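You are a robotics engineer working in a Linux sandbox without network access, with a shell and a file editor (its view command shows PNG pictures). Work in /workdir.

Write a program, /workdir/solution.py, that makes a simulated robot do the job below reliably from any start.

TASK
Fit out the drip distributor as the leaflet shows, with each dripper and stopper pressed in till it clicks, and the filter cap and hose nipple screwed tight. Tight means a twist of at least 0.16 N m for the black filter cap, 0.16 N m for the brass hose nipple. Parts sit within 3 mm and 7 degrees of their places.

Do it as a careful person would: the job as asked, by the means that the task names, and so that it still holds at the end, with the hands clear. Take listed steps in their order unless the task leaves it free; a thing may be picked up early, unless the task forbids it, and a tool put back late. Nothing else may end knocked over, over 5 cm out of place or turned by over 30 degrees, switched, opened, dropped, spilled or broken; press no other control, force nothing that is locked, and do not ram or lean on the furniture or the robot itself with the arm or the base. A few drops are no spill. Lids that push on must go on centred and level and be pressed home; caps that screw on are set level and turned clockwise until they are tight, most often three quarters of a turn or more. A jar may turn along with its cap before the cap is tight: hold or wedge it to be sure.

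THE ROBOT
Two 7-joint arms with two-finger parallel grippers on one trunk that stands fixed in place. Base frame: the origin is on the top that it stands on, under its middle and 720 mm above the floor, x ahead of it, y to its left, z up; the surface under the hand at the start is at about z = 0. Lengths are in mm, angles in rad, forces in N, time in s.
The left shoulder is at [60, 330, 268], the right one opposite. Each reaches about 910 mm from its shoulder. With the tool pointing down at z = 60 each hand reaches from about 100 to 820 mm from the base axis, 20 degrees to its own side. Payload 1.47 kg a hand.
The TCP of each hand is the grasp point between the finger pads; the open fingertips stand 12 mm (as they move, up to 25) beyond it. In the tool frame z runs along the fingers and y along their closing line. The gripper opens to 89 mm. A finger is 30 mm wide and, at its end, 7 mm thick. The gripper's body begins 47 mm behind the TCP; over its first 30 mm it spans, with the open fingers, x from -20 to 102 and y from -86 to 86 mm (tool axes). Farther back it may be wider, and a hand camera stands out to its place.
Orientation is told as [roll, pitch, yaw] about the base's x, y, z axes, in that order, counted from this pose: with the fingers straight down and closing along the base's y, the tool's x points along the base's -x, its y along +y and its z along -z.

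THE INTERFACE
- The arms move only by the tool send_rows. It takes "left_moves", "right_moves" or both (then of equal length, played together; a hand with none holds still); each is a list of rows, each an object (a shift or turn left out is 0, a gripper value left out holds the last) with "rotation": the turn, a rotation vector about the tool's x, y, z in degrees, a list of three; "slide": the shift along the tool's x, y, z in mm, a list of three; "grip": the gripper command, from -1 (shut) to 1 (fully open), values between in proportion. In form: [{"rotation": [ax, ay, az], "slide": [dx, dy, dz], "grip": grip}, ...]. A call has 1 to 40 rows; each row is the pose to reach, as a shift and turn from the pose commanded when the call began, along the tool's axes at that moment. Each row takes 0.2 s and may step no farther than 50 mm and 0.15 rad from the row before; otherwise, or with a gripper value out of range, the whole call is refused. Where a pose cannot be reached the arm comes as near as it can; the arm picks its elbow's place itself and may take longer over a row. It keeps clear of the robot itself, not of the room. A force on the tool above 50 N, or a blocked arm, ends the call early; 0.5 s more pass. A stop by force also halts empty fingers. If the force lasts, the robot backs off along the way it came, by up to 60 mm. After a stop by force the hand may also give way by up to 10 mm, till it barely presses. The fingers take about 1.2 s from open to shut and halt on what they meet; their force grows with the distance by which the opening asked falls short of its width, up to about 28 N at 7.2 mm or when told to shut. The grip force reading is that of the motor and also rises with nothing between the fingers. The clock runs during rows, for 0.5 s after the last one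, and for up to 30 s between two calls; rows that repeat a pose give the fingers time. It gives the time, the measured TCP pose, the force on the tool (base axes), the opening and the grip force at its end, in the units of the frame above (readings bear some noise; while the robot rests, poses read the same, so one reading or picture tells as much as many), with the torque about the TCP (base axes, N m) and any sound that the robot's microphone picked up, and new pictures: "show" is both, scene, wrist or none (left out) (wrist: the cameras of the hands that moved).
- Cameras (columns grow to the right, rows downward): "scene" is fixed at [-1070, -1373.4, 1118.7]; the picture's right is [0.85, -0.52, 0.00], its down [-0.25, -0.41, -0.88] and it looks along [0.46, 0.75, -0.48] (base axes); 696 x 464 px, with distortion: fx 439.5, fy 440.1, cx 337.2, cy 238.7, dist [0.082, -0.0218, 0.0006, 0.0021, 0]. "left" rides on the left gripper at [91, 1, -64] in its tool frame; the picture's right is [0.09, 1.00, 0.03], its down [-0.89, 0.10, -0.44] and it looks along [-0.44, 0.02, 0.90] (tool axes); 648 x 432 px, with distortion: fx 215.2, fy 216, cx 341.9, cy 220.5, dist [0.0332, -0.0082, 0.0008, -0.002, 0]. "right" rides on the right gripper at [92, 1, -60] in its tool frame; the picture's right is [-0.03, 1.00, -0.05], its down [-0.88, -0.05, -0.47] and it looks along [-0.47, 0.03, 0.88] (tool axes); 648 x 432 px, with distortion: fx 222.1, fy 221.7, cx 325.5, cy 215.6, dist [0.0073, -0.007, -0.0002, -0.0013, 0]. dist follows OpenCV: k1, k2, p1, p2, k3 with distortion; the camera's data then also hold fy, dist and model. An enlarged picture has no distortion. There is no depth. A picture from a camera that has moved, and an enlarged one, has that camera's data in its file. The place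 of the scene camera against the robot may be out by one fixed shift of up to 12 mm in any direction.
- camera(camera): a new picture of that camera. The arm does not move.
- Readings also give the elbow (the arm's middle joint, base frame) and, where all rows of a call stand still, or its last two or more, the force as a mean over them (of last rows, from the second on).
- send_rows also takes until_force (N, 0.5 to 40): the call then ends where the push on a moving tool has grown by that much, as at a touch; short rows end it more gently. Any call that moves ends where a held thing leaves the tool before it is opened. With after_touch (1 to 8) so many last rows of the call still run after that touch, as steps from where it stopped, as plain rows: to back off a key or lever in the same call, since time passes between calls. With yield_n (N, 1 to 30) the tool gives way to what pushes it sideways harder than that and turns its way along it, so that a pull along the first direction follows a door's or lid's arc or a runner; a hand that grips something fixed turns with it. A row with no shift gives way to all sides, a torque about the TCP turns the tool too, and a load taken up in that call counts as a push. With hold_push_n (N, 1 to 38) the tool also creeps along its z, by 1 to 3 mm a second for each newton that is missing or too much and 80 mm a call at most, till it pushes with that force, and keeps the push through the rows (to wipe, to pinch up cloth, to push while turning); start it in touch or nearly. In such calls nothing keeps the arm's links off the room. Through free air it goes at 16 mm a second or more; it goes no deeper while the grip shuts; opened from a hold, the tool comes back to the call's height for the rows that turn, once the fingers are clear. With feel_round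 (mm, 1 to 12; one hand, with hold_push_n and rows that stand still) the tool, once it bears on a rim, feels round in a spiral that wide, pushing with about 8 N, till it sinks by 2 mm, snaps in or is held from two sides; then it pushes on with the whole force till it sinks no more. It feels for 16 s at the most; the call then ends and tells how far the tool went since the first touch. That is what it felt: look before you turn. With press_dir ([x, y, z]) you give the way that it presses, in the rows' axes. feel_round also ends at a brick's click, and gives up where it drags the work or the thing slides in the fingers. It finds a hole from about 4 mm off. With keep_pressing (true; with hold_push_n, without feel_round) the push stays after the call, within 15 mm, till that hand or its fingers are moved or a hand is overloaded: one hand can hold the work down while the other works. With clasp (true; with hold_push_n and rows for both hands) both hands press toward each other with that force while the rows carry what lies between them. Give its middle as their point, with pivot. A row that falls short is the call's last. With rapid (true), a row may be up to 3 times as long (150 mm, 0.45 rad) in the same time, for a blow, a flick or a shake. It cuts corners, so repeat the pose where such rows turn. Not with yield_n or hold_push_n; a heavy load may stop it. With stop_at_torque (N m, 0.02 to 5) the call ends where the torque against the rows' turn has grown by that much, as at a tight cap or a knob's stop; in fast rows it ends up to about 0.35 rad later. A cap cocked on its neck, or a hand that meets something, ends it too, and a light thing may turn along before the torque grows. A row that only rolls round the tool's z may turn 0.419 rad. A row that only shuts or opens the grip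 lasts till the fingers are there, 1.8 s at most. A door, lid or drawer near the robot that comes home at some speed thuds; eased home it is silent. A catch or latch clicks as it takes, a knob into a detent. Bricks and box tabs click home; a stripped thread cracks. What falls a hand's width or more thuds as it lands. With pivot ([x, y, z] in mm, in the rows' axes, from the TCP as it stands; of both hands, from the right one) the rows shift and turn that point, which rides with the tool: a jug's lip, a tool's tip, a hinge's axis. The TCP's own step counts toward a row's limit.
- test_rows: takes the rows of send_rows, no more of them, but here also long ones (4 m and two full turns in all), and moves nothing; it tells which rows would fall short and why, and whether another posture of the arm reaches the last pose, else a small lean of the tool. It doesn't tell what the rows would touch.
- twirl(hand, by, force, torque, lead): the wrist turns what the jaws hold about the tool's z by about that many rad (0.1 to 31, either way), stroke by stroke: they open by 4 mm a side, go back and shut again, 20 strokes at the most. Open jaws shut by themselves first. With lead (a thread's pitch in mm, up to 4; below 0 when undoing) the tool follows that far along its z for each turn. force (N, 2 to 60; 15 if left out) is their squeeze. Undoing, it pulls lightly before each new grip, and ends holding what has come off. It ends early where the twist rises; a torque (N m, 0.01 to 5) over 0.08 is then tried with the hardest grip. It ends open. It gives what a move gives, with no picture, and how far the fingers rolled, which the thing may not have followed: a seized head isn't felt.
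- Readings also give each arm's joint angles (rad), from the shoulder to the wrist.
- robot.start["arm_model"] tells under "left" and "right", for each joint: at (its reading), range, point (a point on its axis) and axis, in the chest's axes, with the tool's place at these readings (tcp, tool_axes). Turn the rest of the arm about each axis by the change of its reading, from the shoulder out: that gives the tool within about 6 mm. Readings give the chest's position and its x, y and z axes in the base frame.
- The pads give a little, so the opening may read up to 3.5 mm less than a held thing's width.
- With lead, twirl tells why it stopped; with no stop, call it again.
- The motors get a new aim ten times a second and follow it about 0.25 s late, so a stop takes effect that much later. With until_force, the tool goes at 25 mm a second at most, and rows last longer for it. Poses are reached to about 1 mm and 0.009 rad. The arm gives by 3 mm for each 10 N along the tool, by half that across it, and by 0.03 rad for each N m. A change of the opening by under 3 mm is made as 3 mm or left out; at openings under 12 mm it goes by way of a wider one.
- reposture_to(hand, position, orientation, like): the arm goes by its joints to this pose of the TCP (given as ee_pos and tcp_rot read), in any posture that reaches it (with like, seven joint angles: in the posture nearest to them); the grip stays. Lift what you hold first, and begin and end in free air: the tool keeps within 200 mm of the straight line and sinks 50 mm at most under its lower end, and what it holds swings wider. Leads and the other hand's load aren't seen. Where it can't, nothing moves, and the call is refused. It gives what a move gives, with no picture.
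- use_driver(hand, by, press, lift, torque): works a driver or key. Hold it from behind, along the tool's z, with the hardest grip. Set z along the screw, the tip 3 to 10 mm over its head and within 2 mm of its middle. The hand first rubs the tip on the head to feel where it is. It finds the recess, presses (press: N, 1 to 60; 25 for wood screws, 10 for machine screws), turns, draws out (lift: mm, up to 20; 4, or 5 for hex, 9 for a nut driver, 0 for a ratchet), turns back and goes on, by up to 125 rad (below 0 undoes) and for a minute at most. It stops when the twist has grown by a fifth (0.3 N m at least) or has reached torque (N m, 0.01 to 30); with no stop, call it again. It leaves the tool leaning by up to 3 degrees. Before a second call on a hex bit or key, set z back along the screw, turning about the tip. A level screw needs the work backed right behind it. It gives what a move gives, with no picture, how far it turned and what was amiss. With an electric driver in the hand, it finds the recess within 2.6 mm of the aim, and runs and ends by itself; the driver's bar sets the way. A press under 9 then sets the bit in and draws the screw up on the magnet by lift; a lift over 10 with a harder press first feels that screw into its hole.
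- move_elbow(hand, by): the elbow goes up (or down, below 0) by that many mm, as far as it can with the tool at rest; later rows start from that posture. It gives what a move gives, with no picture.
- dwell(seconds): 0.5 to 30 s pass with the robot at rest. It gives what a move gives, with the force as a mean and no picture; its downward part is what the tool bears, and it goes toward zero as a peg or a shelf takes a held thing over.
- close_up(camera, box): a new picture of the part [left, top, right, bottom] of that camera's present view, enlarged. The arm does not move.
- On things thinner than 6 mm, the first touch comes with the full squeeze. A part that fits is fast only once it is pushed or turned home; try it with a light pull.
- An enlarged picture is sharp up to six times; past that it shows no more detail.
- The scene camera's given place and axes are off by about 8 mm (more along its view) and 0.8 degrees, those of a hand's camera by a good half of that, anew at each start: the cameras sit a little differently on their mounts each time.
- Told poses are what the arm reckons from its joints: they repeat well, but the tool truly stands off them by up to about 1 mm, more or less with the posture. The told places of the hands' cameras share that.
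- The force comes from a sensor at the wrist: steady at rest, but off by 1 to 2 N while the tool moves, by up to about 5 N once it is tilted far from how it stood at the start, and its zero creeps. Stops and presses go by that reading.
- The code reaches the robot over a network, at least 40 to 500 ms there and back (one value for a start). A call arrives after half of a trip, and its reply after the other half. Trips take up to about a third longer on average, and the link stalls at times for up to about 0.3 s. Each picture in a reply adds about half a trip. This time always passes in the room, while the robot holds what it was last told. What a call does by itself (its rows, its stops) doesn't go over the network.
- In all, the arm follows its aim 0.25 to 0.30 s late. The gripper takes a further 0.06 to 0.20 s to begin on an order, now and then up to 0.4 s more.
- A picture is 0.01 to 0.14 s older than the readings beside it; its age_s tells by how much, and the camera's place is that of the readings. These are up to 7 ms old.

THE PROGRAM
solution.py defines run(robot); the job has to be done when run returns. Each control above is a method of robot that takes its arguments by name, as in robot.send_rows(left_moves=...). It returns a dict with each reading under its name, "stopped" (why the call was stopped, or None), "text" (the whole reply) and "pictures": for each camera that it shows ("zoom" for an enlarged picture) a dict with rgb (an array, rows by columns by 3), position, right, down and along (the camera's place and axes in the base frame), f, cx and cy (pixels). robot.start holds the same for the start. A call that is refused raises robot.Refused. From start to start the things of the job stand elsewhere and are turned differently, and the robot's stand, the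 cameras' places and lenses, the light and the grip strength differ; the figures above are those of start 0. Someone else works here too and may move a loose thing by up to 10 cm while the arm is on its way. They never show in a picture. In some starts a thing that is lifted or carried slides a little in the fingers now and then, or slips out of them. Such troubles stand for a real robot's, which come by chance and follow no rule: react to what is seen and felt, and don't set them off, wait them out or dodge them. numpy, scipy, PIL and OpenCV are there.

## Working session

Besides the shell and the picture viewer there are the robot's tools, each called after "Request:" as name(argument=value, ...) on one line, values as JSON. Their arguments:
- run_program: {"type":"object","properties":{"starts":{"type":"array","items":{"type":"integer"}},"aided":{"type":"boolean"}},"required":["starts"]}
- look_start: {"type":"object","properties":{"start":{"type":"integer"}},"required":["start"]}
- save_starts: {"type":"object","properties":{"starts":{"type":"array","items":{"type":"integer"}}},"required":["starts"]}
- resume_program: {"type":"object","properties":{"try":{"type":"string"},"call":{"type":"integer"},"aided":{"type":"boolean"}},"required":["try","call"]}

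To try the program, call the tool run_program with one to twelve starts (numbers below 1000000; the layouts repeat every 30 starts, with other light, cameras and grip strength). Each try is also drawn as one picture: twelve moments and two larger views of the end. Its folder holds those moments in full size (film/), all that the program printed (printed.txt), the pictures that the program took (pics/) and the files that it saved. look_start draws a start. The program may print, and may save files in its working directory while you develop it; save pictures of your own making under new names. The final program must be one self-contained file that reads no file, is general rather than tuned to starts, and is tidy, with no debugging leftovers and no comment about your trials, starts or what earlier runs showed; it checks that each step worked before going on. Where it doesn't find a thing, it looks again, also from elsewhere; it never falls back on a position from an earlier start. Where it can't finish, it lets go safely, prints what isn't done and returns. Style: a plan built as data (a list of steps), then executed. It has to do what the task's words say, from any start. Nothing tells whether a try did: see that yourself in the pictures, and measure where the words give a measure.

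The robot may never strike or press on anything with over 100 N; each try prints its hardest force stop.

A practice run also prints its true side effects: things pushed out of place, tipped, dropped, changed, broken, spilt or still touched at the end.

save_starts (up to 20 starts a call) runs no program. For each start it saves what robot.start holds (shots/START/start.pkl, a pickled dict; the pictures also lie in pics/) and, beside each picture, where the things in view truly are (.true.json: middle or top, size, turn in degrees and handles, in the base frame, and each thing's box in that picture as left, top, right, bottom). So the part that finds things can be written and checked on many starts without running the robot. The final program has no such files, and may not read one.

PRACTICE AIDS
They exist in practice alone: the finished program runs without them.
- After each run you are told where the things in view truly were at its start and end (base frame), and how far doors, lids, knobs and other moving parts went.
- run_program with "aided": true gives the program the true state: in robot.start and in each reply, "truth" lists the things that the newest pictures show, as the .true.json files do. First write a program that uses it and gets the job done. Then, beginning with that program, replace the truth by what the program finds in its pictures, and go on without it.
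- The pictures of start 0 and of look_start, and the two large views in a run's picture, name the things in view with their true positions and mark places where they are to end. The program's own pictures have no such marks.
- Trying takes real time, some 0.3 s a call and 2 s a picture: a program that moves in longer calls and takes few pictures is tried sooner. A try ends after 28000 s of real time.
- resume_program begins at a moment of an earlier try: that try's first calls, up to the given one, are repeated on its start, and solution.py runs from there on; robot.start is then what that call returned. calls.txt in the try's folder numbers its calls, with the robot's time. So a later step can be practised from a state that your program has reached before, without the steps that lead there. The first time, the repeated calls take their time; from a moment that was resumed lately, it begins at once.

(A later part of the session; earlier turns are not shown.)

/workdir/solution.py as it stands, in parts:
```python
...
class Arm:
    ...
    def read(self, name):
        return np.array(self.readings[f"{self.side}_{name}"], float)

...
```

Request:
run_program(starts=[277,243,245,250,253,254,255,256,259,265])

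```text
start 277: the program ran to its end; ended at 1693 s after 1158 calls; force stops 0; side effects: none; picture: runs/062_start277/film.png
truly, at the start (base frame, mm): mesh filter middle [249.0, 170.0, 25.0], turned -21.0 degrees; red dripper middle [380.0, -94.0, 8.0], turned 45.0 degrees; green dripper middle [303.0, -254.0, 9.0], turned 126.0 degrees; white stopper middle [234.0, -75.0, 7.0], turned -15.0 degrees; red dripper middle [130.0, -77.0, 9.0], turned 97.0 degrees; blue dripper middle [314.0, -175.0, 9.0], turned -20.0 degrees; white stopper middle [215.0, -207.0, 7.0], turned 150.0 degrees; red dripper middle [10.0, -183.0, 9.0], turned 76.0 degrees; blue dripper middle [334.0, -92.0, 9.0], turned -80.0 degrees; black filter cap middle [28.0, 197.0, 17.0], turned 35.0 degrees; brass hose nipple middle [302.0, 273.0, 11.0], turned -60.0 degrees; drip distributor leaflet middle [548.0, 181.0, 129.0], turned -90.0 degrees; pump piston leaflet middle [458.0, -355.0, 129.0], turned -86.0 degrees; red valve disc middle [266.0, -331.0, 4.0], turned -58.0 degrees; brass spreader middle [155.0, -228.0, 9.0], turned -119.0 degrees; black piston nut middle [228.0, -391.0, 6.0], turned -100.0 degrees
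truly, at the end (base frame, mm): red dripper middle [146.0, 27.0, 56.0], turned -38.0 degrees; green dripper middle [187.0, 74.0, 56.0], turned -2.0 degrees; white stopper middle [143.0, 71.0, 52.0], turned -13.0 degrees; red dripper middle [193.0, -15.0, 56.0], turned 64.0 degrees; white stopper middle [190.0, 30.0, 52.0], turned -1.0 degrees; red dripper middle [184.0, 119.0, 56.0], turned 61.0 degrees; blue dripper middle [149.0, -18.0, 56.0], turned -1.0 degrees; black filter cap middle [172.0, 180.0, 66.0], turned 34.0 degrees; brass hose nipple middle [125.0, 209.0, 56.0], turned -42.0 degrees
The drip distributor is fitted out.

start 243: the program ran to its end; ended at 1878 s after 1137 calls; force stops 0; side effects: none; picture: runs/062_start243/film.png
truly, at the start (base frame, mm): mesh filter middle [27.0, 549.0, 20.0], turned 148.0 degrees; red dripper middle [376.0, 205.0, 4.0], turned -100.0 degrees; green dripper middle [184.0, 82.0, 4.0], turned -133.0 degrees; white stopper middle [327.0, 103.0, 2.0], turned -77.0 degrees; red dripper middle [173.0, 212.0, 4.0], turned 173.0 degrees; white stopper middle [277.0, 53.0, 2.0], turned 96.0 degrees; red dripper middle [47.0, 158.0, 4.0], turned -118.0 degrees; black filter cap middle [203.0, 612.0, 13.0], turned -5.0 degrees; brass hose nipple middle [318.0, 520.0, 6.0], turned -85.0 degrees; pump piston leaflet middle [521.0, -52.0, 137.0], turned -85.0 degrees; pressing plate middle [146.0, 823.0, 45.0], turned -63.0 degrees; red valve disc middle [331.0, 29.0, -1.0], turned -67.0 degrees; black piston nut middle [379.0, -126.0, 2.0], turned -109.0 degrees; red yoke middle [166.0, 921.0, 2.0], turned 6.0 degrees; steel hoop middle [306.0, 753.0, 2.0], turned -108.0 degrees; new leather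 middle [348.0, -242.0, 0.0], turned -116.0 degrees
truly, at the end (base frame, mm): red dripper middle [235.0, 415.0, 51.0], turned -47.0 degrees; green dripper middle [239.0, 370.0, 51.0], turned 3.0 degrees; white stopper middle [194.0, 366.0, 47.0], turned -31.0 degrees; red dripper middle [247.0, 281.0, 51.0], turned -25.0 degrees; blue dripper middle [203.0, 277.0, 51.0], turned -56.0 degrees; white stopper middle [243.0, 326.0, 47.0], turned -6.0 degrees; red dripper middle [198.0, 321.0, 51.0], turned 3.0 degrees; blue dripper middle [190.0, 411.0, 51.0], turned 85.0 degrees; black filter cap middle [221.0, 475.0, 62.0], turned -169.0 degrees; brass hose nipple middle [174.0, 503.0, 51.0], turned 166.0 degrees
The drip distributor is fitted out.

start 245: the program ran to its end; ended at 2065 s after 1370 calls; force stops 0; side effects: none; picture: runs/062_start245/film.png
truly, at the start (base frame, mm): mesh filter middle [37.0, 523.0, 17.0], turned 140.0 degrees; red dripper middle [359.0, 91.0, 1.0], turned 77.0 degrees; red dripper middle [272.0, 82.0, 1.0], turned -131.0 degrees; white stopper middle [133.0, 94.0, 0.0], turned 70.0 degrees; red dripper middle [439.0, 268.0, 1.0], turned -31.0 degrees; blue dripper middle [232.0, 252.0, 1.0], turned -91.0 degrees; black filter cap middle [345.0, 319.0, 10.0], turned 16.0 degrees; brass hose nipple middle [333.0, 494.0, 4.0], turned -31.0 degrees; pump piston leaflet middle [528.0, -16.0, 123.0], turned -83.0 degrees; red valve disc middle [363.0, 17.0, -3.0], turned -58.0 degrees; black piston nut middle [376.0, -83.0, 0.0], turned -74.0 degrees; drip distributor leaflet middle [480.0, 548.0, 123.0], turned -78.0 degrees; brass spreader middle [261.0, 24.0, 3.0], turned -71.0 degrees;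 new leather middle [352.0, -175.0, -1.0], turned -25.0 degrees; split leather middle [266.0, -189.0, -1.0], turned -136.0 degrees; short wall middle [542.0, -331.0, 43.0], turned -173.0 degrees
truly, at the end (base frame, mm): red dripper middle [243.0, 314.0, 47.0], turned -3.0 degrees; green dripper middle [233.0, 399.0, 47.0], turned -46.0 degrees; white stopper middle [191.0, 394.0, 43.0], turned 146.0 degrees; red dripper middle [196.0, 352.0, 47.0], turned -51.0 degrees; blue dripper middle [201.0, 309.0, 47.0], turned -93.0 degrees; white stopper middle [238.0, 357.0, 43.0], turned 168.0 degrees; red dripper middle [228.0, 442.0, 47.0], turned -72.0 degrees; blue dripper middle [185.0, 436.0, 47.0], turned 154.0 degrees; black filter cap middle [213.0, 499.0, 57.0], turned -171.0 degrees; brass hose nipple middle [167.0, 524.0, 47.0], turned 18.0 degrees
The drip distributor is fitted out.

start 250: the program ran to its end; ended at 1631 s after 1110 calls; force stops 1, the hardest at 61 N; side effects: none; picture: runs/062_start250/film.png
truly, at the start (base frame, mm): mesh filter middle [231.0, 684.0, 18.0], turned -31.0 degrees; red dripper middle [133.0, 174.0, 1.0], turned -158.0 degrees; green dripper middle [487.0, 192.0, 1.0], turned 75.0 degrees; red dripper middle [421.0, 210.0, 1.0], turned -2.0 degrees; blue dripper middle [285.0, 231.0, 1.0], turned 7.0 degrees; red dripper middle [378.0, 51.0, 1.0], turned -59.0 degrees; blue dripper middle [138.0, 263.0, 1.0], turned -143.0 degrees; black filter cap middle [446.0, 519.0, 10.0], turned -109.0 degrees; pump piston leaflet middle [500.0, -90.0, 118.0], turned -97.0 degrees; red valve disc middle [332.0, -31.0, -5.0], turned -40.0 degrees; drip distributor leaflet middle [648.0,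 443.0, 118.0], turned -113.0 degrees; black piston nut middle [354.0, -135.0, -2.0], turned -42.0 degrees; brass spreader middle [238.0, 45.0, 0.0], turned -141.0 degrees; steel hoop middle [508.0, 753.0, -1.0], turned -48.0 degrees; pressing plate middle [297.0, 820.0, 41.0], turned -83.0 degrees; new leather middle [300.0, -258.0, -4.0], turned -51.0 degrees
truly, at the end (base frame, mm): red dripper middle [304.0, 287.0, 50.0], turned -45.0 degrees; green dripper middle [316.0, 381.0, 50.0], turned 160.0 degrees; white stopper middle [310.0, 334.0, 46.0], turned 147.0 degrees; red dripper middle [321.0, 427.0, 50.0], turned 8.0 degrees; blue dripper middle [275.0, 433.0, 50.0], turned -41.0 degrees; white stopper middle [269.0, 386.0, 46.0], turned -102.0 degrees; red dripper middle [263.0, 340.0, 50.0], turned -30.0 degrees; blue dripper middle [258.0, 293.0, 50.0], turned -33.0 degrees; black filter cap middle [321.0, 492.0, 61.0], turned -127.0 degrees; brass hose nipple middle [278.0, 532.0, 50.0], turned -100.0 degrees; wire guard middle [435.0, -427.0, 41.0], turned 173.0 degrees; short wall middle [439.0, -399.0, 41.0], turned 173.0 degrees
The drip distributor is fitted out.

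start 253: the program ran to its end; ended at 2005 s after 1111 calls; force stops 0; side effects: none; picture: runs/062_start253/film.png
truly, at the start (base frame, mm): mesh filter middle [134.0, -12.0, 18.0], turned 113.0 degrees; red dripper middle [334.0, -490.0, 2.0], turned -79.0 degrees; green dripper middle [448.0, -510.0, 2.0], turned 123.0 degrees; white stopper middle [273.0, -355.0, 0.0], turned -107.0 degrees; red dripper middle [443.0, -336.0, 2.0], turned 149.0 degrees; blue dripper middle [273.0, -473.0, 1.0], turned -136.0 degrees; white stopper middle [485.0, -319.0, 0.0], turned 34.0 degrees; red dripper middle [392.0, -459.0, 2.0], turned 144.0 degrees; blue dripper middle [429.0, -396.0, 2.0], turned 173.0 degrees; black filter cap middle [443.0, -201.0, 10.0], turned 125.0 degrees; brass hose nipple middle [365.0, -112.0, 4.0], turned -147.0 degrees; drip distributor leaflet middle [626.0, -128.0, 136.0], turned -79.0 degrees; brass spreader middle [258.0, -537.0, 3.0], turned -38.0 degrees; red valve disc middle [389.0, -607.0, -3.0], turned -142.0 degrees; pump piston leaflet middle [603.0, -614.0, 136.0], turned -83.0 degrees; steel hoop middle [397.0, 195.0, 0.0], turned -55.0 degrees
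truly, at the end (base frame, mm): mesh filter middle [290.0, -97.0, 44.0], turned 128.0 degrees; red dripper middle [320.0, -284.0, 48.0], turned 90.0 degrees; green dripper middle [310.0, -198.0, 48.0], turned 103.0 degrees; white stopper middle [267.0, -203.0, 43.0], turned -25.0 degrees; red dripper middle [305.0, -155.0, 48.0], turned 3.0 degrees; blue dripper middle [277.0, -289.0, 48.0], turned 9.0 degrees; white stopper middle [315.0, -241.0, 43.0], turned 18.0 degrees; red dripper middle [272.0, -246.0, 48.0], turned 41.0 degrees; blue dripper middle [262.0, -160.0, 48.0], turned -171.0 degrees; black filter cap middle [290.0, -97.0, 58.0], turned -100.0 degrees; brass hose nipple middle [243.0, -71.0, 48.0], turned 139.0 degrees; berry press leaflet middle [560.0, 519.0, 136.0], turned -83.0 degrees; berry press pan middle [222.0, 479.0, 82.0], turned -83.0 degrees
The drip distributor is fitted out.

start 254: the program ran to its end; ended at 1741 s after 1026 calls; force stops 0; side effects: none; picture: runs/062_start254/film.png
truly, at the start (base frame, mm): mesh filter middle [428.0, 64.0, 24.0], turned -53.0 degrees; red dripper middle [438.0, -390.0, 7.0], turned -131.0 degrees; green dripper middle [247.0, -360.0, 7.0], turned -162.0 degrees; white stopper middle [162.0, -478.0, 5.0], turned -120.0 degrees; red dripper middle [246.0, -531.0, 7.0], turned -95.0 degrees; blue dripper middle [66.0, -417.0, 7.0], turned 22.0 degrees; white stopper middle [95.0, -500.0, 5.0], turned -118.0 degrees; red dripper middle [314.0, -362.0, 7.0], turned 10.0 degrees; blue dripper middle [340.0, -554.0, 7.0], turned -162.0 degrees; black filter cap middle [145.0, 37.0, 16.0], turned 165.0 degrees; brass hose nipple middle [152.0, -187.0, 9.0], turned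 -150.0 degrees; black piston nut middle [243.0, -686.0, 5.0], turned -43.0 degrees; drip distributor leaflet middle [579.0, -148.0, 124.0], turned -90.0 degrees; brass spreader middle [167.0, -564.0, 8.0], turned -65.0 degrees; split leather middle [207.0, -882.0, 3.0], turned -113.0 degrees; new leather middle [263.0, -803.0, 3.0], turned -98.0 degrees
truly, at the end (base frame, mm): mesh filter middle [264.0, -105.0, 52.0], turned -113.0 degrees; red dripper middle [269.0, -168.0, 56.0], turned -126.0 degrees; green dripper middle [268.0, -214.0, 56.0], turned 14.0 degrees; white stopper middle [266.0, -261.0, 51.0], turned 16.0 degrees; red dripper middle [220.0, -259.0, 56.0], turned -16.0 degrees; blue dripper middle [223.0, -167.0, 56.0], turned 175.0 degrees; white stopper middle [221.0, -213.0, 51.0], turned 25.0 degrees; red dripper middle [264.0, -307.0, 56.0], turned 42.0 degrees; blue dripper middle [218.0, -305.0, 56.0], turned -27.0 degrees; black filter cap middle [264.0, -105.0, 66.0], turned -74.0 degrees; brass hose nipple middle [219.0, -70.0, 56.0], turned -140.0 degrees; berry press pan middle [284.0, 469.0, 89.0], turned -92.0 degrees
The drip distributor is fitted out.

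start 255: the program ran to its end; ended at 1398 s after 953 calls; force stops 0; side effects: none; picture: runs/062_start255/film.png
truly, at the start (base frame, mm): mesh filter middle [268.0, -98.0, 22.0], turned -115.0 degrees; red dripper middle [225.0, -641.0, 4.0], turned -29.0 degrees; green dripper middle [31.0, -536.0, 5.0], turned -99.0 degrees; white stopper middle [305.0, -675.0, 2.0], turned -47.0 degrees; red dripper middle [123.0, -653.0, 5.0], turned -63.0 degrees; blue dripper middle [123.0, -518.0, 5.0], turned 61.0 degrees; white stopper middle [381.0, -644.0, 3.0], turned -157.0 degrees; red dripper middle [378.0, -699.0, 6.0], turned 142.0 degrees; blue dripper middle [413.0, -507.0, 6.0], turned -163.0 degrees; black filter cap middle [49.0, -237.0, 14.0], turned -143.0 degrees; brass hose nipple middle [434.0, -324.0, 7.0], turned -87.0 degrees; steel hoop middle [427.0, 42.0, 2.0], turned -55.0 degrees; brass spreader middle [208.0, -745.0, 4.0], turned -117.0 degrees; pressing plate middle [225.0, 66.0, 41.0], turned -104.0 degrees; red yoke middle [326.0, 166.0, 2.0], turned 2.0 degrees; red valve disc middle [301.0, -730.0, -1.0], turned -90.0 degrees
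truly, at the end (base frame, mm): mesh filter middle [272.0, -249.0, 51.0], turned -85.0 degrees; red dripper middle [286.0, -456.0, 54.0], turned -45.0 degrees; green dripper middle [283.0, -361.0, 54.0], turned -81.0 degrees; white stopper middle [284.0, -408.0, 50.0], turned -13.0 degrees; red dripper middle [237.0, -410.0, 54.0], turned -34.0 degrees; blue dripper middle [238.0, -457.0, 54.0], turned -79.0 degrees; white stopper middle [236.0, -362.0, 50.0], turned -11.0 degrees; red dripper middle [282.0, -314.0, 54.0], turned -27.0 degrees; blue dripper middle [234.0, -315.0, 54.0], turned -28.0 degrees; black filter cap middle [272.0, -249.0, 65.0], turned 97.0 degrees; brass hose nipple middle [223.0, -217.0, 54.0], turned -6.0 degrees
The drip distributor is fitted out.

start 256: the program ran to its end; ended at 1837 s after 1117 calls; force stops 1, the hardest at 52 N; side effects: none; picture: runs/062_start256/film.png
truly, at the start (base frame, mm): mesh filter middle [82.0, 736.0, 19.0], turned 106.0 degrees; red dripper middle [442.0, 221.0, 1.0], turned 178.0 degrees; green dripper middle [2.0, 203.0, 1.0], turned 103.0 degrees; white stopper middle [129.0, 250.0, -1.0], turned 16.0 degrees; blue dripper middle [379.0, 267.0, 1.0], turned -13.0 degrees; white stopper middle [271.0, 100.0, -1.0], turned 93.0 degrees; red dripper middle [210.0, 263.0, 8.0], turned 48.0 degrees; blue dripper middle [380.0, 200.0, 1.0], turned -24.0 degrees; black filter cap middle [326.0, 477.0, 11.0], turned 93.0 degrees; brass hose nipple middle [367.0, 337.0, 3.0], turned 114.0 degrees; drip distributor leaflet middle [551.0, 503.0, 126.0], turned -99.0 degrees; pump piston leaflet middle [532.0, -7.0, 126.0], turned -86.0 degrees; black piston nut middle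 [391.0, -17.0, -2.0], turned -91.0 degrees; red valve disc middle [303.0, 20.0, -4.0], turned -61.0 degrees; brass spreader middle [197.0, 56.0, 1.0], turned -97.0 degrees; new leather middle [367.0, -227.0, -3.0], turned -122.0 degrees
truly, at the end (base frame, mm): red dripper middle [256.0, 466.0, 53.0], turned 26.0 degrees; green dripper middle [260.0, 418.0, 53.0], turned -114.0 degrees; white stopper middle [211.0, 414.0, 48.0], turned 99.0 degrees; red dripper middle [215.0, 365.0, 53.0], turned -84.0 degrees; blue dripper middle [218.0, 316.0, 53.0], turned -86.0 degrees; white stopper middle [264.0, 369.0, 48.0], turned -4.0 degrees; red dripper middle [267.0, 320.0, 53.0], turned 64.0 degrees; blue dripper middle [207.0, 463.0, 53.0], turned -4.0 degrees; black filter cap middle [242.0, 533.0, 64.0], turned -27.0 degrees; brass hose nipple middle [191.0, 564.0, 53.0], turned 155.0 degrees
The drip distributor is fitted out.

start 259: the program ran to its end; ended at 1807 s after 1071 calls; force stops 0; side effects: none; picture: runs/062_start259/film.png
truly, at the start (base frame, mm): mesh filter middle [317.0, 698.0, 25.0], turned -49.0 degrees; red dripper middle [495.0, 221.0, 8.0], turned 149.0 degrees; green dripper middle [287.0, 287.0, 8.0], turned 148.0 degrees; white stopper middle [410.0, 114.0, 6.0], turned 130.0 degrees; red dripper middle [333.0, 287.0, 8.0], turned -45.0 degrees; blue dripper middle [249.0, 165.0, 8.0], turned -124.0 degrees; white stopper middle [429.0, 271.0, 6.0], turned 21.0 degrees; red dripper middle [414.0, 185.0, 8.0], turned -84.0 degrees; blue dripper middle [133.0, 169.0, 8.0], turned -94.0 degrees; black filter cap middle [143.0, 520.0, 17.0], turned -117.0 degrees; brass hose nipple middle [469.0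, 453.0, 10.0], turned 59.0 degrees; pump piston leaflet middle [529.0, -24.0, 121.0], turned -93.0 degrees; red valve disc middle [350.0, 64.0, 3.0], turned -68.0 degrees; black piston nut middle [377.0, -57.0, 5.0], turned -106.0 degrees; new leather middle [352.0, -127.0, 4.0], turned -139.0 degrees; brass spreader middle [190.0, 59.0, 8.0], turned -68.0 degrees
truly, at the end (base frame, mm): red dripper middle [317.0, 481.0, 56.0], turned -62.0 degrees; green dripper middle [314.0, 436.0, 56.0], turned -41.0 degrees; white stopper middle [312.0, 391.0, 51.0], turned 23.0 degrees; red dripper middle [309.0, 345.0, 56.0], turned 27.0 degrees; blue dripper middle [272.0, 483.0, 56.0], turned 124.0 degrees; white stopper middle [269.0, 438.0, 51.0], turned 169.0 degrees; red dripper middle [266.0, 393.0, 56.0], turned 19.0 degrees; blue dripper middle [264.0, 348.0, 56.0], turned -64.0 degrees; black filter cap middle [313.0, 543.0, 66.0], turned 62.0 degrees; brass hose nipple middle [269.0, 578.0, 56.0], turned -144.0 degrees
The drip distributor is fitted out.

start 265: the program ran to its end; ended at 1627 s after 908 calls; force stops 0; side effects: none; picture: runs/062_start265/film.png
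truly, at the start (base frame, mm): mesh filter middle [176.0, 774.0, 22.0], turned 110.0 degrees; red dripper middle [55.0, 234.0, 3.0], turned 95.0 degrees; green dripper middle [322.0, 277.0, 3.0], turned 7.0 degrees; white stopper middle [344.0, 92.0, 1.0], turned -94.0 degrees; red dripper middle [456.0, 261.0, 3.0], turned 138.0 degrees; blue dripper middle [181.0, 277.0, 14.0], turned -6.0 degrees; white stopper middle [395.0, 274.0, 1.0], turned -25.0 degrees; red dripper middle [3.0, 210.0, 3.0], turned -166.0 degrees; blue dripper middle [60.0, 153.0, 3.0], turned -169.0 degrees; black filter cap middle [362.0, 564.0, 13.0], turned -55.0 degrees; brass hose nipple middle [105.0, 727.0, 6.0], turned -67.0 degrees; pump piston leaflet middle [489.0, -29.0, 116.0], turned -92.0 degrees; black piston nut middle [315.0, -52.0, 0.0], turned -57.0 degrees; pressing plate middle [246.0, 887.0, 43.0], turned -95.0 degrees; red valve disc middle [289.0, 74.0, -2.0], turned -81.0 degrees; brass spreader middle [197.0, 62.0, 3.0], turned -137.0 degrees
truly, at the end (base frame, mm): red dripper middle [270.0, 474.0, 56.0], turned -27.0 degrees; green dripper middle [268.0, 424.0, 56.0], turned 161.0 degrees; white stopper middle [218.0, 426.0, 51.0], turned -13.0 degrees; red dripper middle [216.0, 376.0, 56.0], turned -77.0 degrees; blue dripper middle [220.0, 476.0, 56.0], turned 16.0 degrees; white stopper middle [266.0, 375.0, 51.0], turned 5.0 degrees; red dripper middle [264.0, 325.0, 56.0], turned 172.0 degrees; blue dripper middle [214.0, 327.0, 56.0], turned -72.0 degrees; black filter cap middle [264.0, 542.0, 67.0], turned 105.0 degrees; brass hose nipple middle [215.0, 580.0, 56.0], turned -56.0 degrees; wire guard middle [452.0, -369.0, 44.0], turned 178.0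 degrees
The drip distributor is fitted out.
```

```bash
cd /workdir && md5sum solution.py && wc -l solution.py && python -c "import ast;ast.parse(open('solution.py').read());print('parses')" && grep -nE "open\(|pickle|imwrite|truth|np\.save|np\.load" solution.py; ls runs/062_start277; ls runs/062_start277/pics | grep png | tail -30; ls runs/062_start277/film; cat runs/062_start277/printed.txt; cat dev/pp.py
```

```text
7e287b96609c6046f8007c34fc457a1d  solution.py
2458 solution.py
parses
1876:def ways_into_the_open(room, part):
1916:    ways = sorted(ways_into_the_open(room, part), key=lambda way: way[0])
calls.txt
film
film.png
pics
printed.txt
solution.py
831_zoom.png
844_zoom.png
849_right.png
850_zoom.png
854_right.png
855_zoom.png
867_zoom.png
872_zoom.png
880_zoom.png
881_zoom.png
896_zoom.png
903_right.png
904_zoom.png
908_right.png
909_zoom.png
916_zoom.png
921_zoom.png
928_zoom.png
929_zoom.png
943_zoom.png
948_right.png
949_zoom.png
953_right.png
954_zoom.png
966_zoom.png
971_zoom.png
990_right.png
991_zoom.png
995_right.png
996_zoom.png
00_0s.png
01_52s.png
02_106s.png
03_166s.png
04_269s.png
05_409s.png
06_624s.png
07_814s.png
08_1003s.png
09_1176s.png
10_1450s.png
11_1693s.png
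The drip distributor is fitted out.
import cv2,numpy as np,sys,glob
run,cols=sys.argv[1],int(sys.argv[2]); w=1500//cols; ims=[]
for n in sys.argv[3:]:
    im=cv2.resize(cv2.imread(glob.glob(f'/workdir/runs/{run}/pics/{int(n):03d}_*.png')[0]),(w,w*2//3)); cv2.putText(im,n,(4,16),0,.6,(0,255,255),2); ims.append(im)
ims+=[ims[0]*0]*(-len(ims)%cols)
cv2.imwrite('/workdir/view/a.jpg',np.vstack([np.hstack(ims[i:i+cols]) for i in range(0,len(ims),cols)]))
```

```bash
cd /workdir && python dev/pp.py 062_start277 2 990 991 995 996
```

```text
(no output)
```

View /workdir/view/a.jpg

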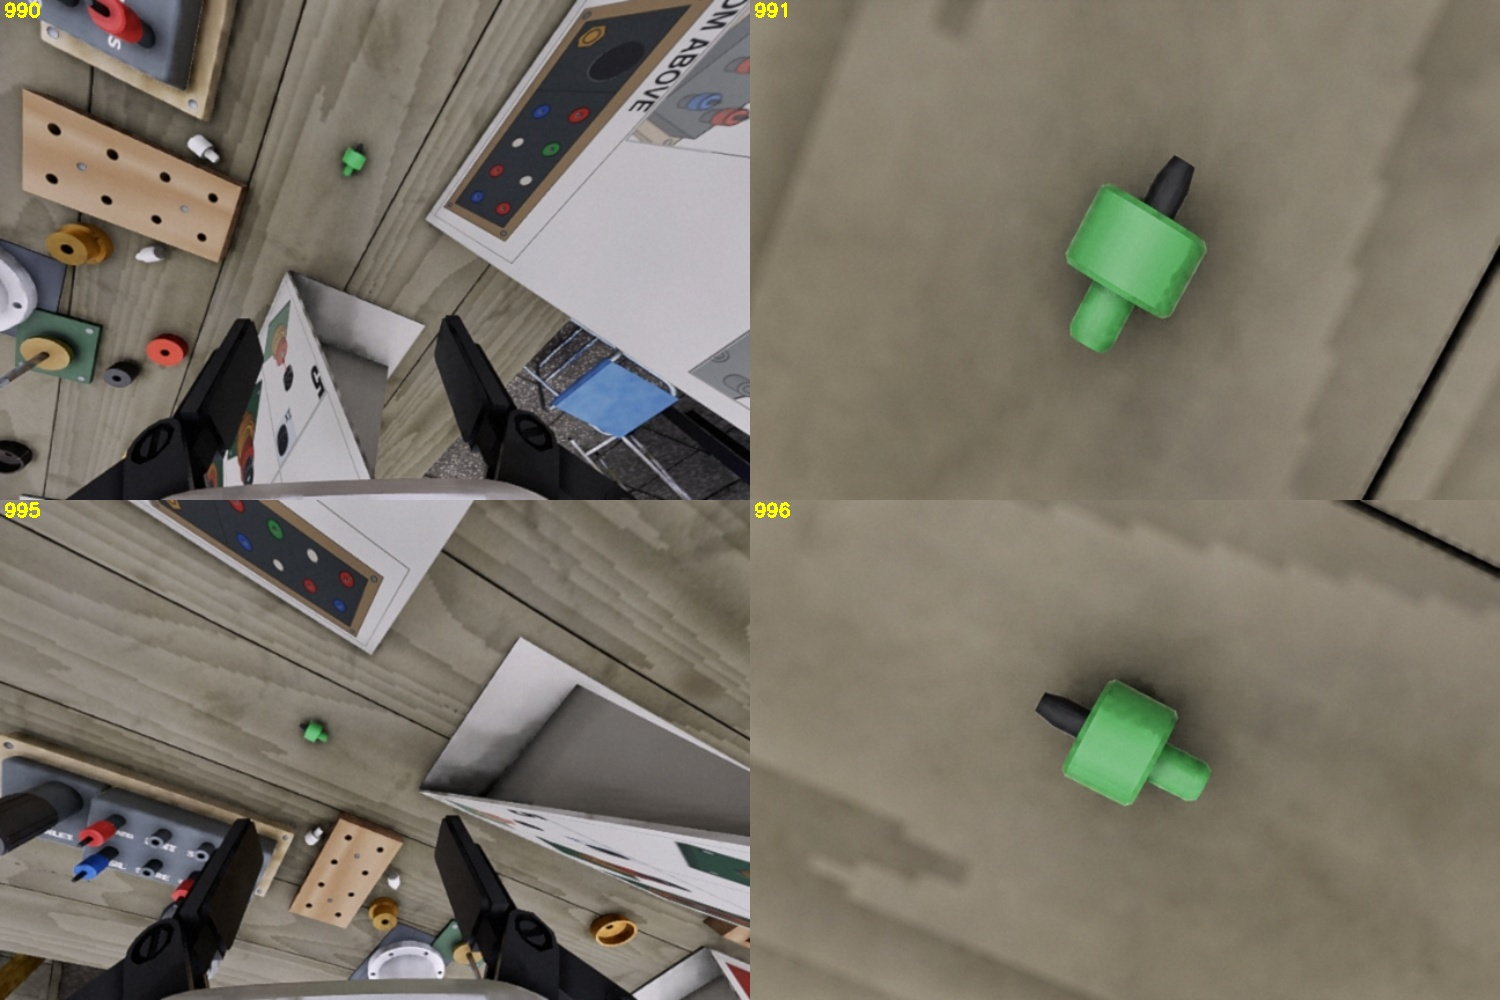

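View /workdir/runs/062_start277/film.png

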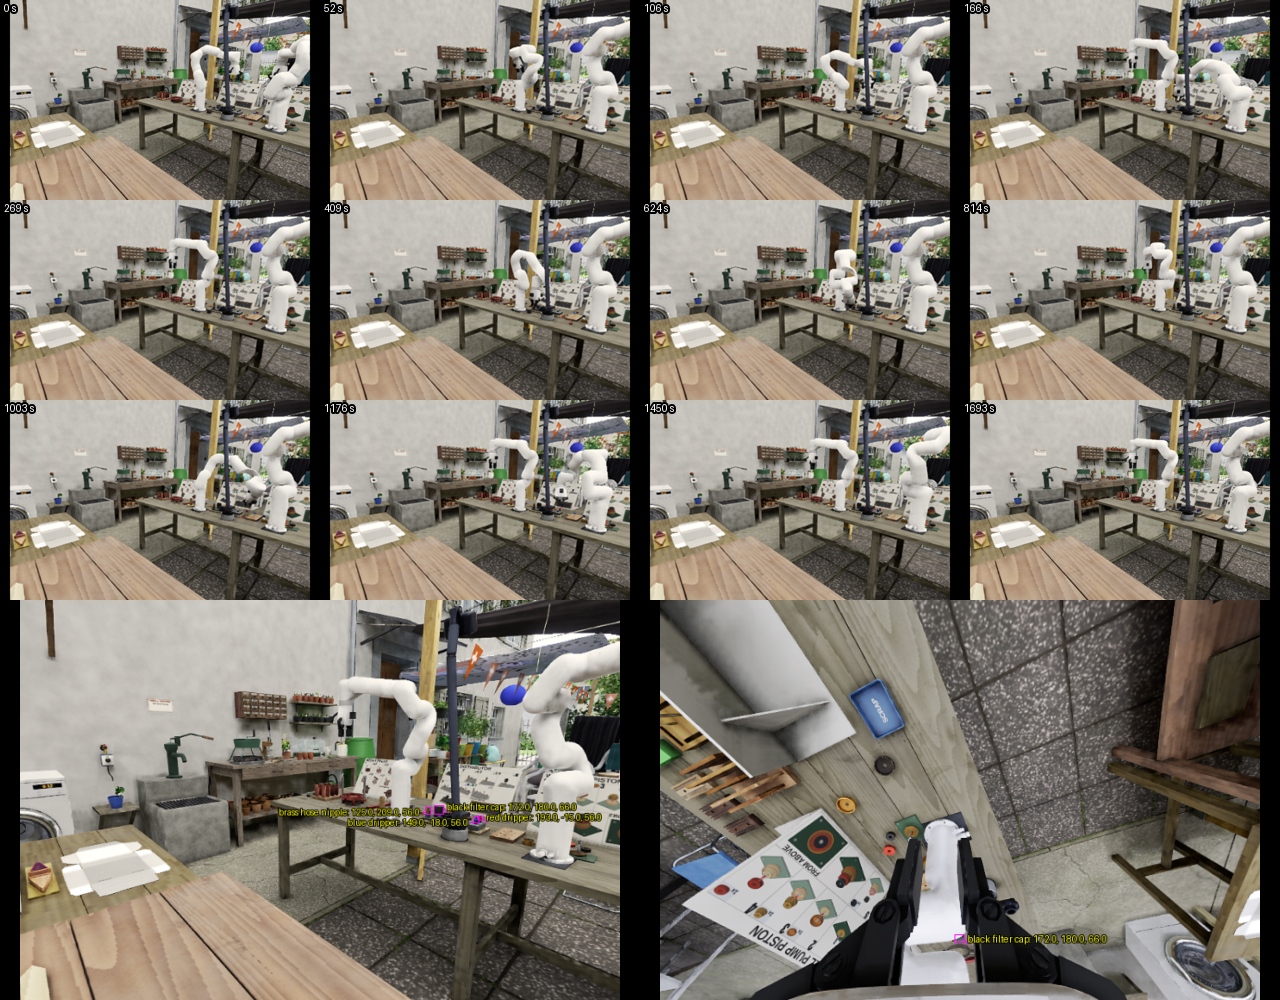

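```bash
cd /workdir && ls runs/062_start277/pics | grep png | sort -n | tail -14; N=$(ls runs/062_start277/pics | grep png | sort -n | tail -9 | cut -d_ -f1 | tr '\n' ' '); python dev/pp.py 062_start277 3 $N; tail -5 runs/062_start277/calls.txt | cut -c1-300; for s in 250 256; do echo == $s; grep -niE "stop|thud|force|left the|slip" runs/062_start$s/calls.txt | cut -c1-200 | head -8; done; for d in runs/062_*; do md5sum $d/solution.py; done
```

```text
1136_zoom.png
1141_right.png
1142_zoom.png
1154_zoom.png
1159_zoom.png
1173_left.png
1174_zoom.png
1178_left.png
1179_zoom.png
1189_zoom.png
1194_zoom.png
1203_zoom.png
1204_zoom.png
1218_zoom.png
1146 1685.5 s close_up
1147 1686.5 s reposture_to
1148 1688.0 s reposture_to
1149 1690.5 s reposture_to
1150 1692.8 s reposture_to
== 250
== 256
7e287b96609c6046f8007c34fc457a1d  runs/062_start243/solution.py
7e287b96609c6046f8007c34fc457a1d  runs/062_start245/solution.py
7e287b96609c6046f8007c34fc457a1d  runs/062_start250/solution.py
7e287b96609c6046f8007c34fc457a1d  runs/062_start253/solution.py
7e287b96609c6046f8007c34fc457a1d  runs/062_start254/solution.py
7e287b96609c6046f8007c34fc457a1d  runs/062_start255/solution.py
7e287b96609c6046f8007c34fc457a1d  runs/062_start256/solution.py
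7e287b96609c6046f8007c34fc457a1d  runs/062_start259/solution.py
7e287b96609c6046f8007c34fc457a1d  runs/062_start265/solution.py
7e287b96609c6046f8007c34fc457a1d  runs/062_start277/solution.py
```

View /workdir/view/a.jpg

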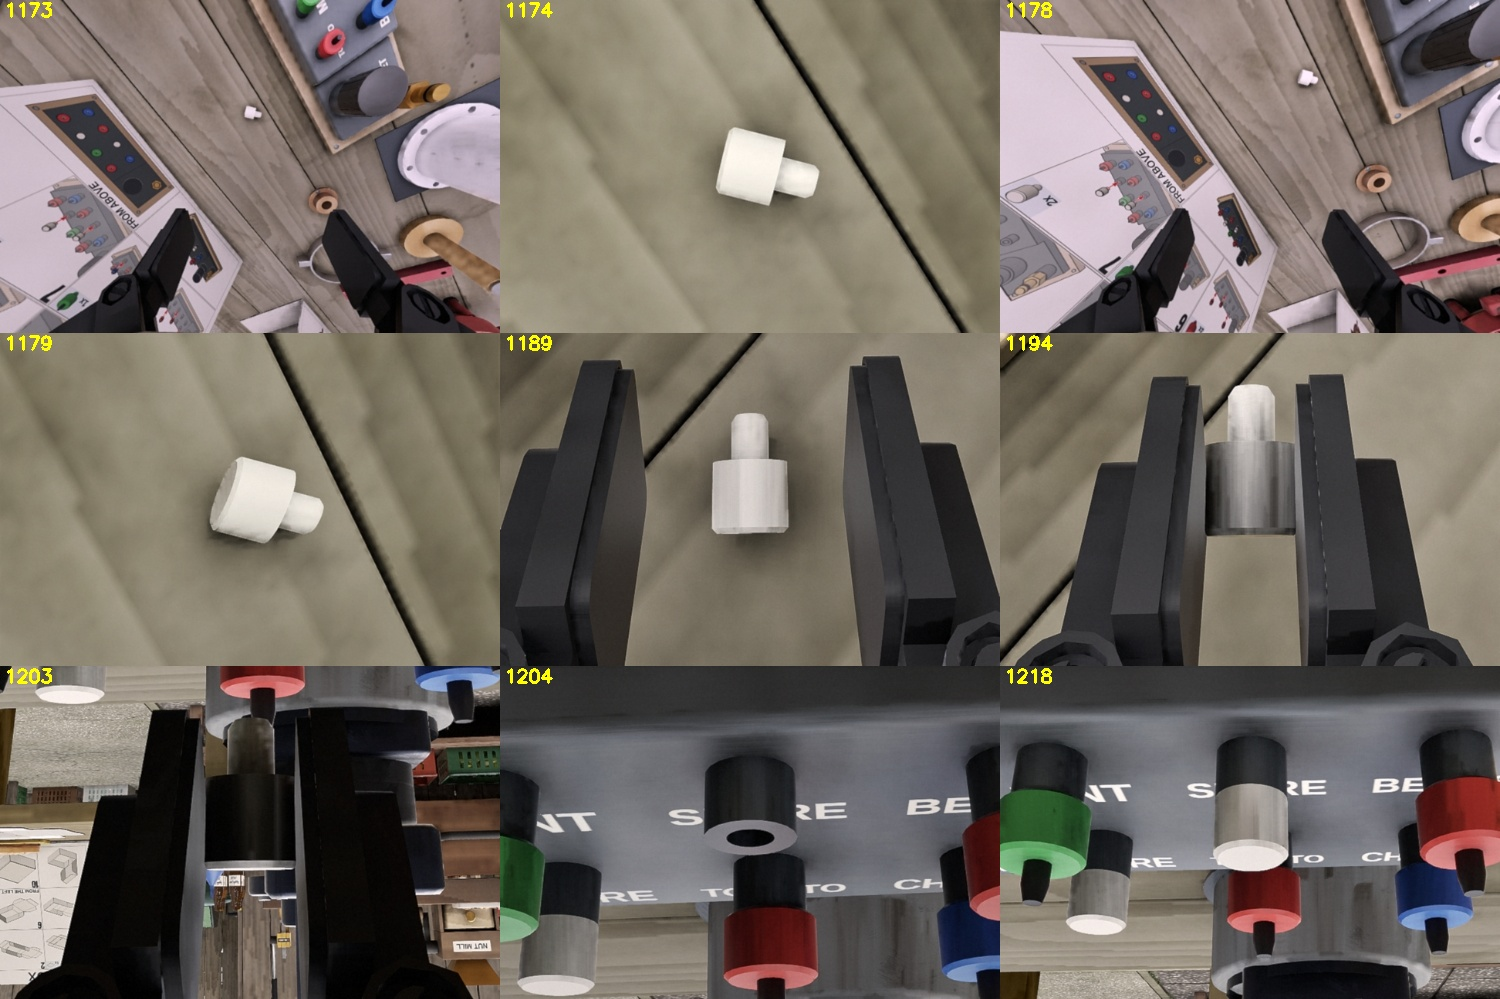

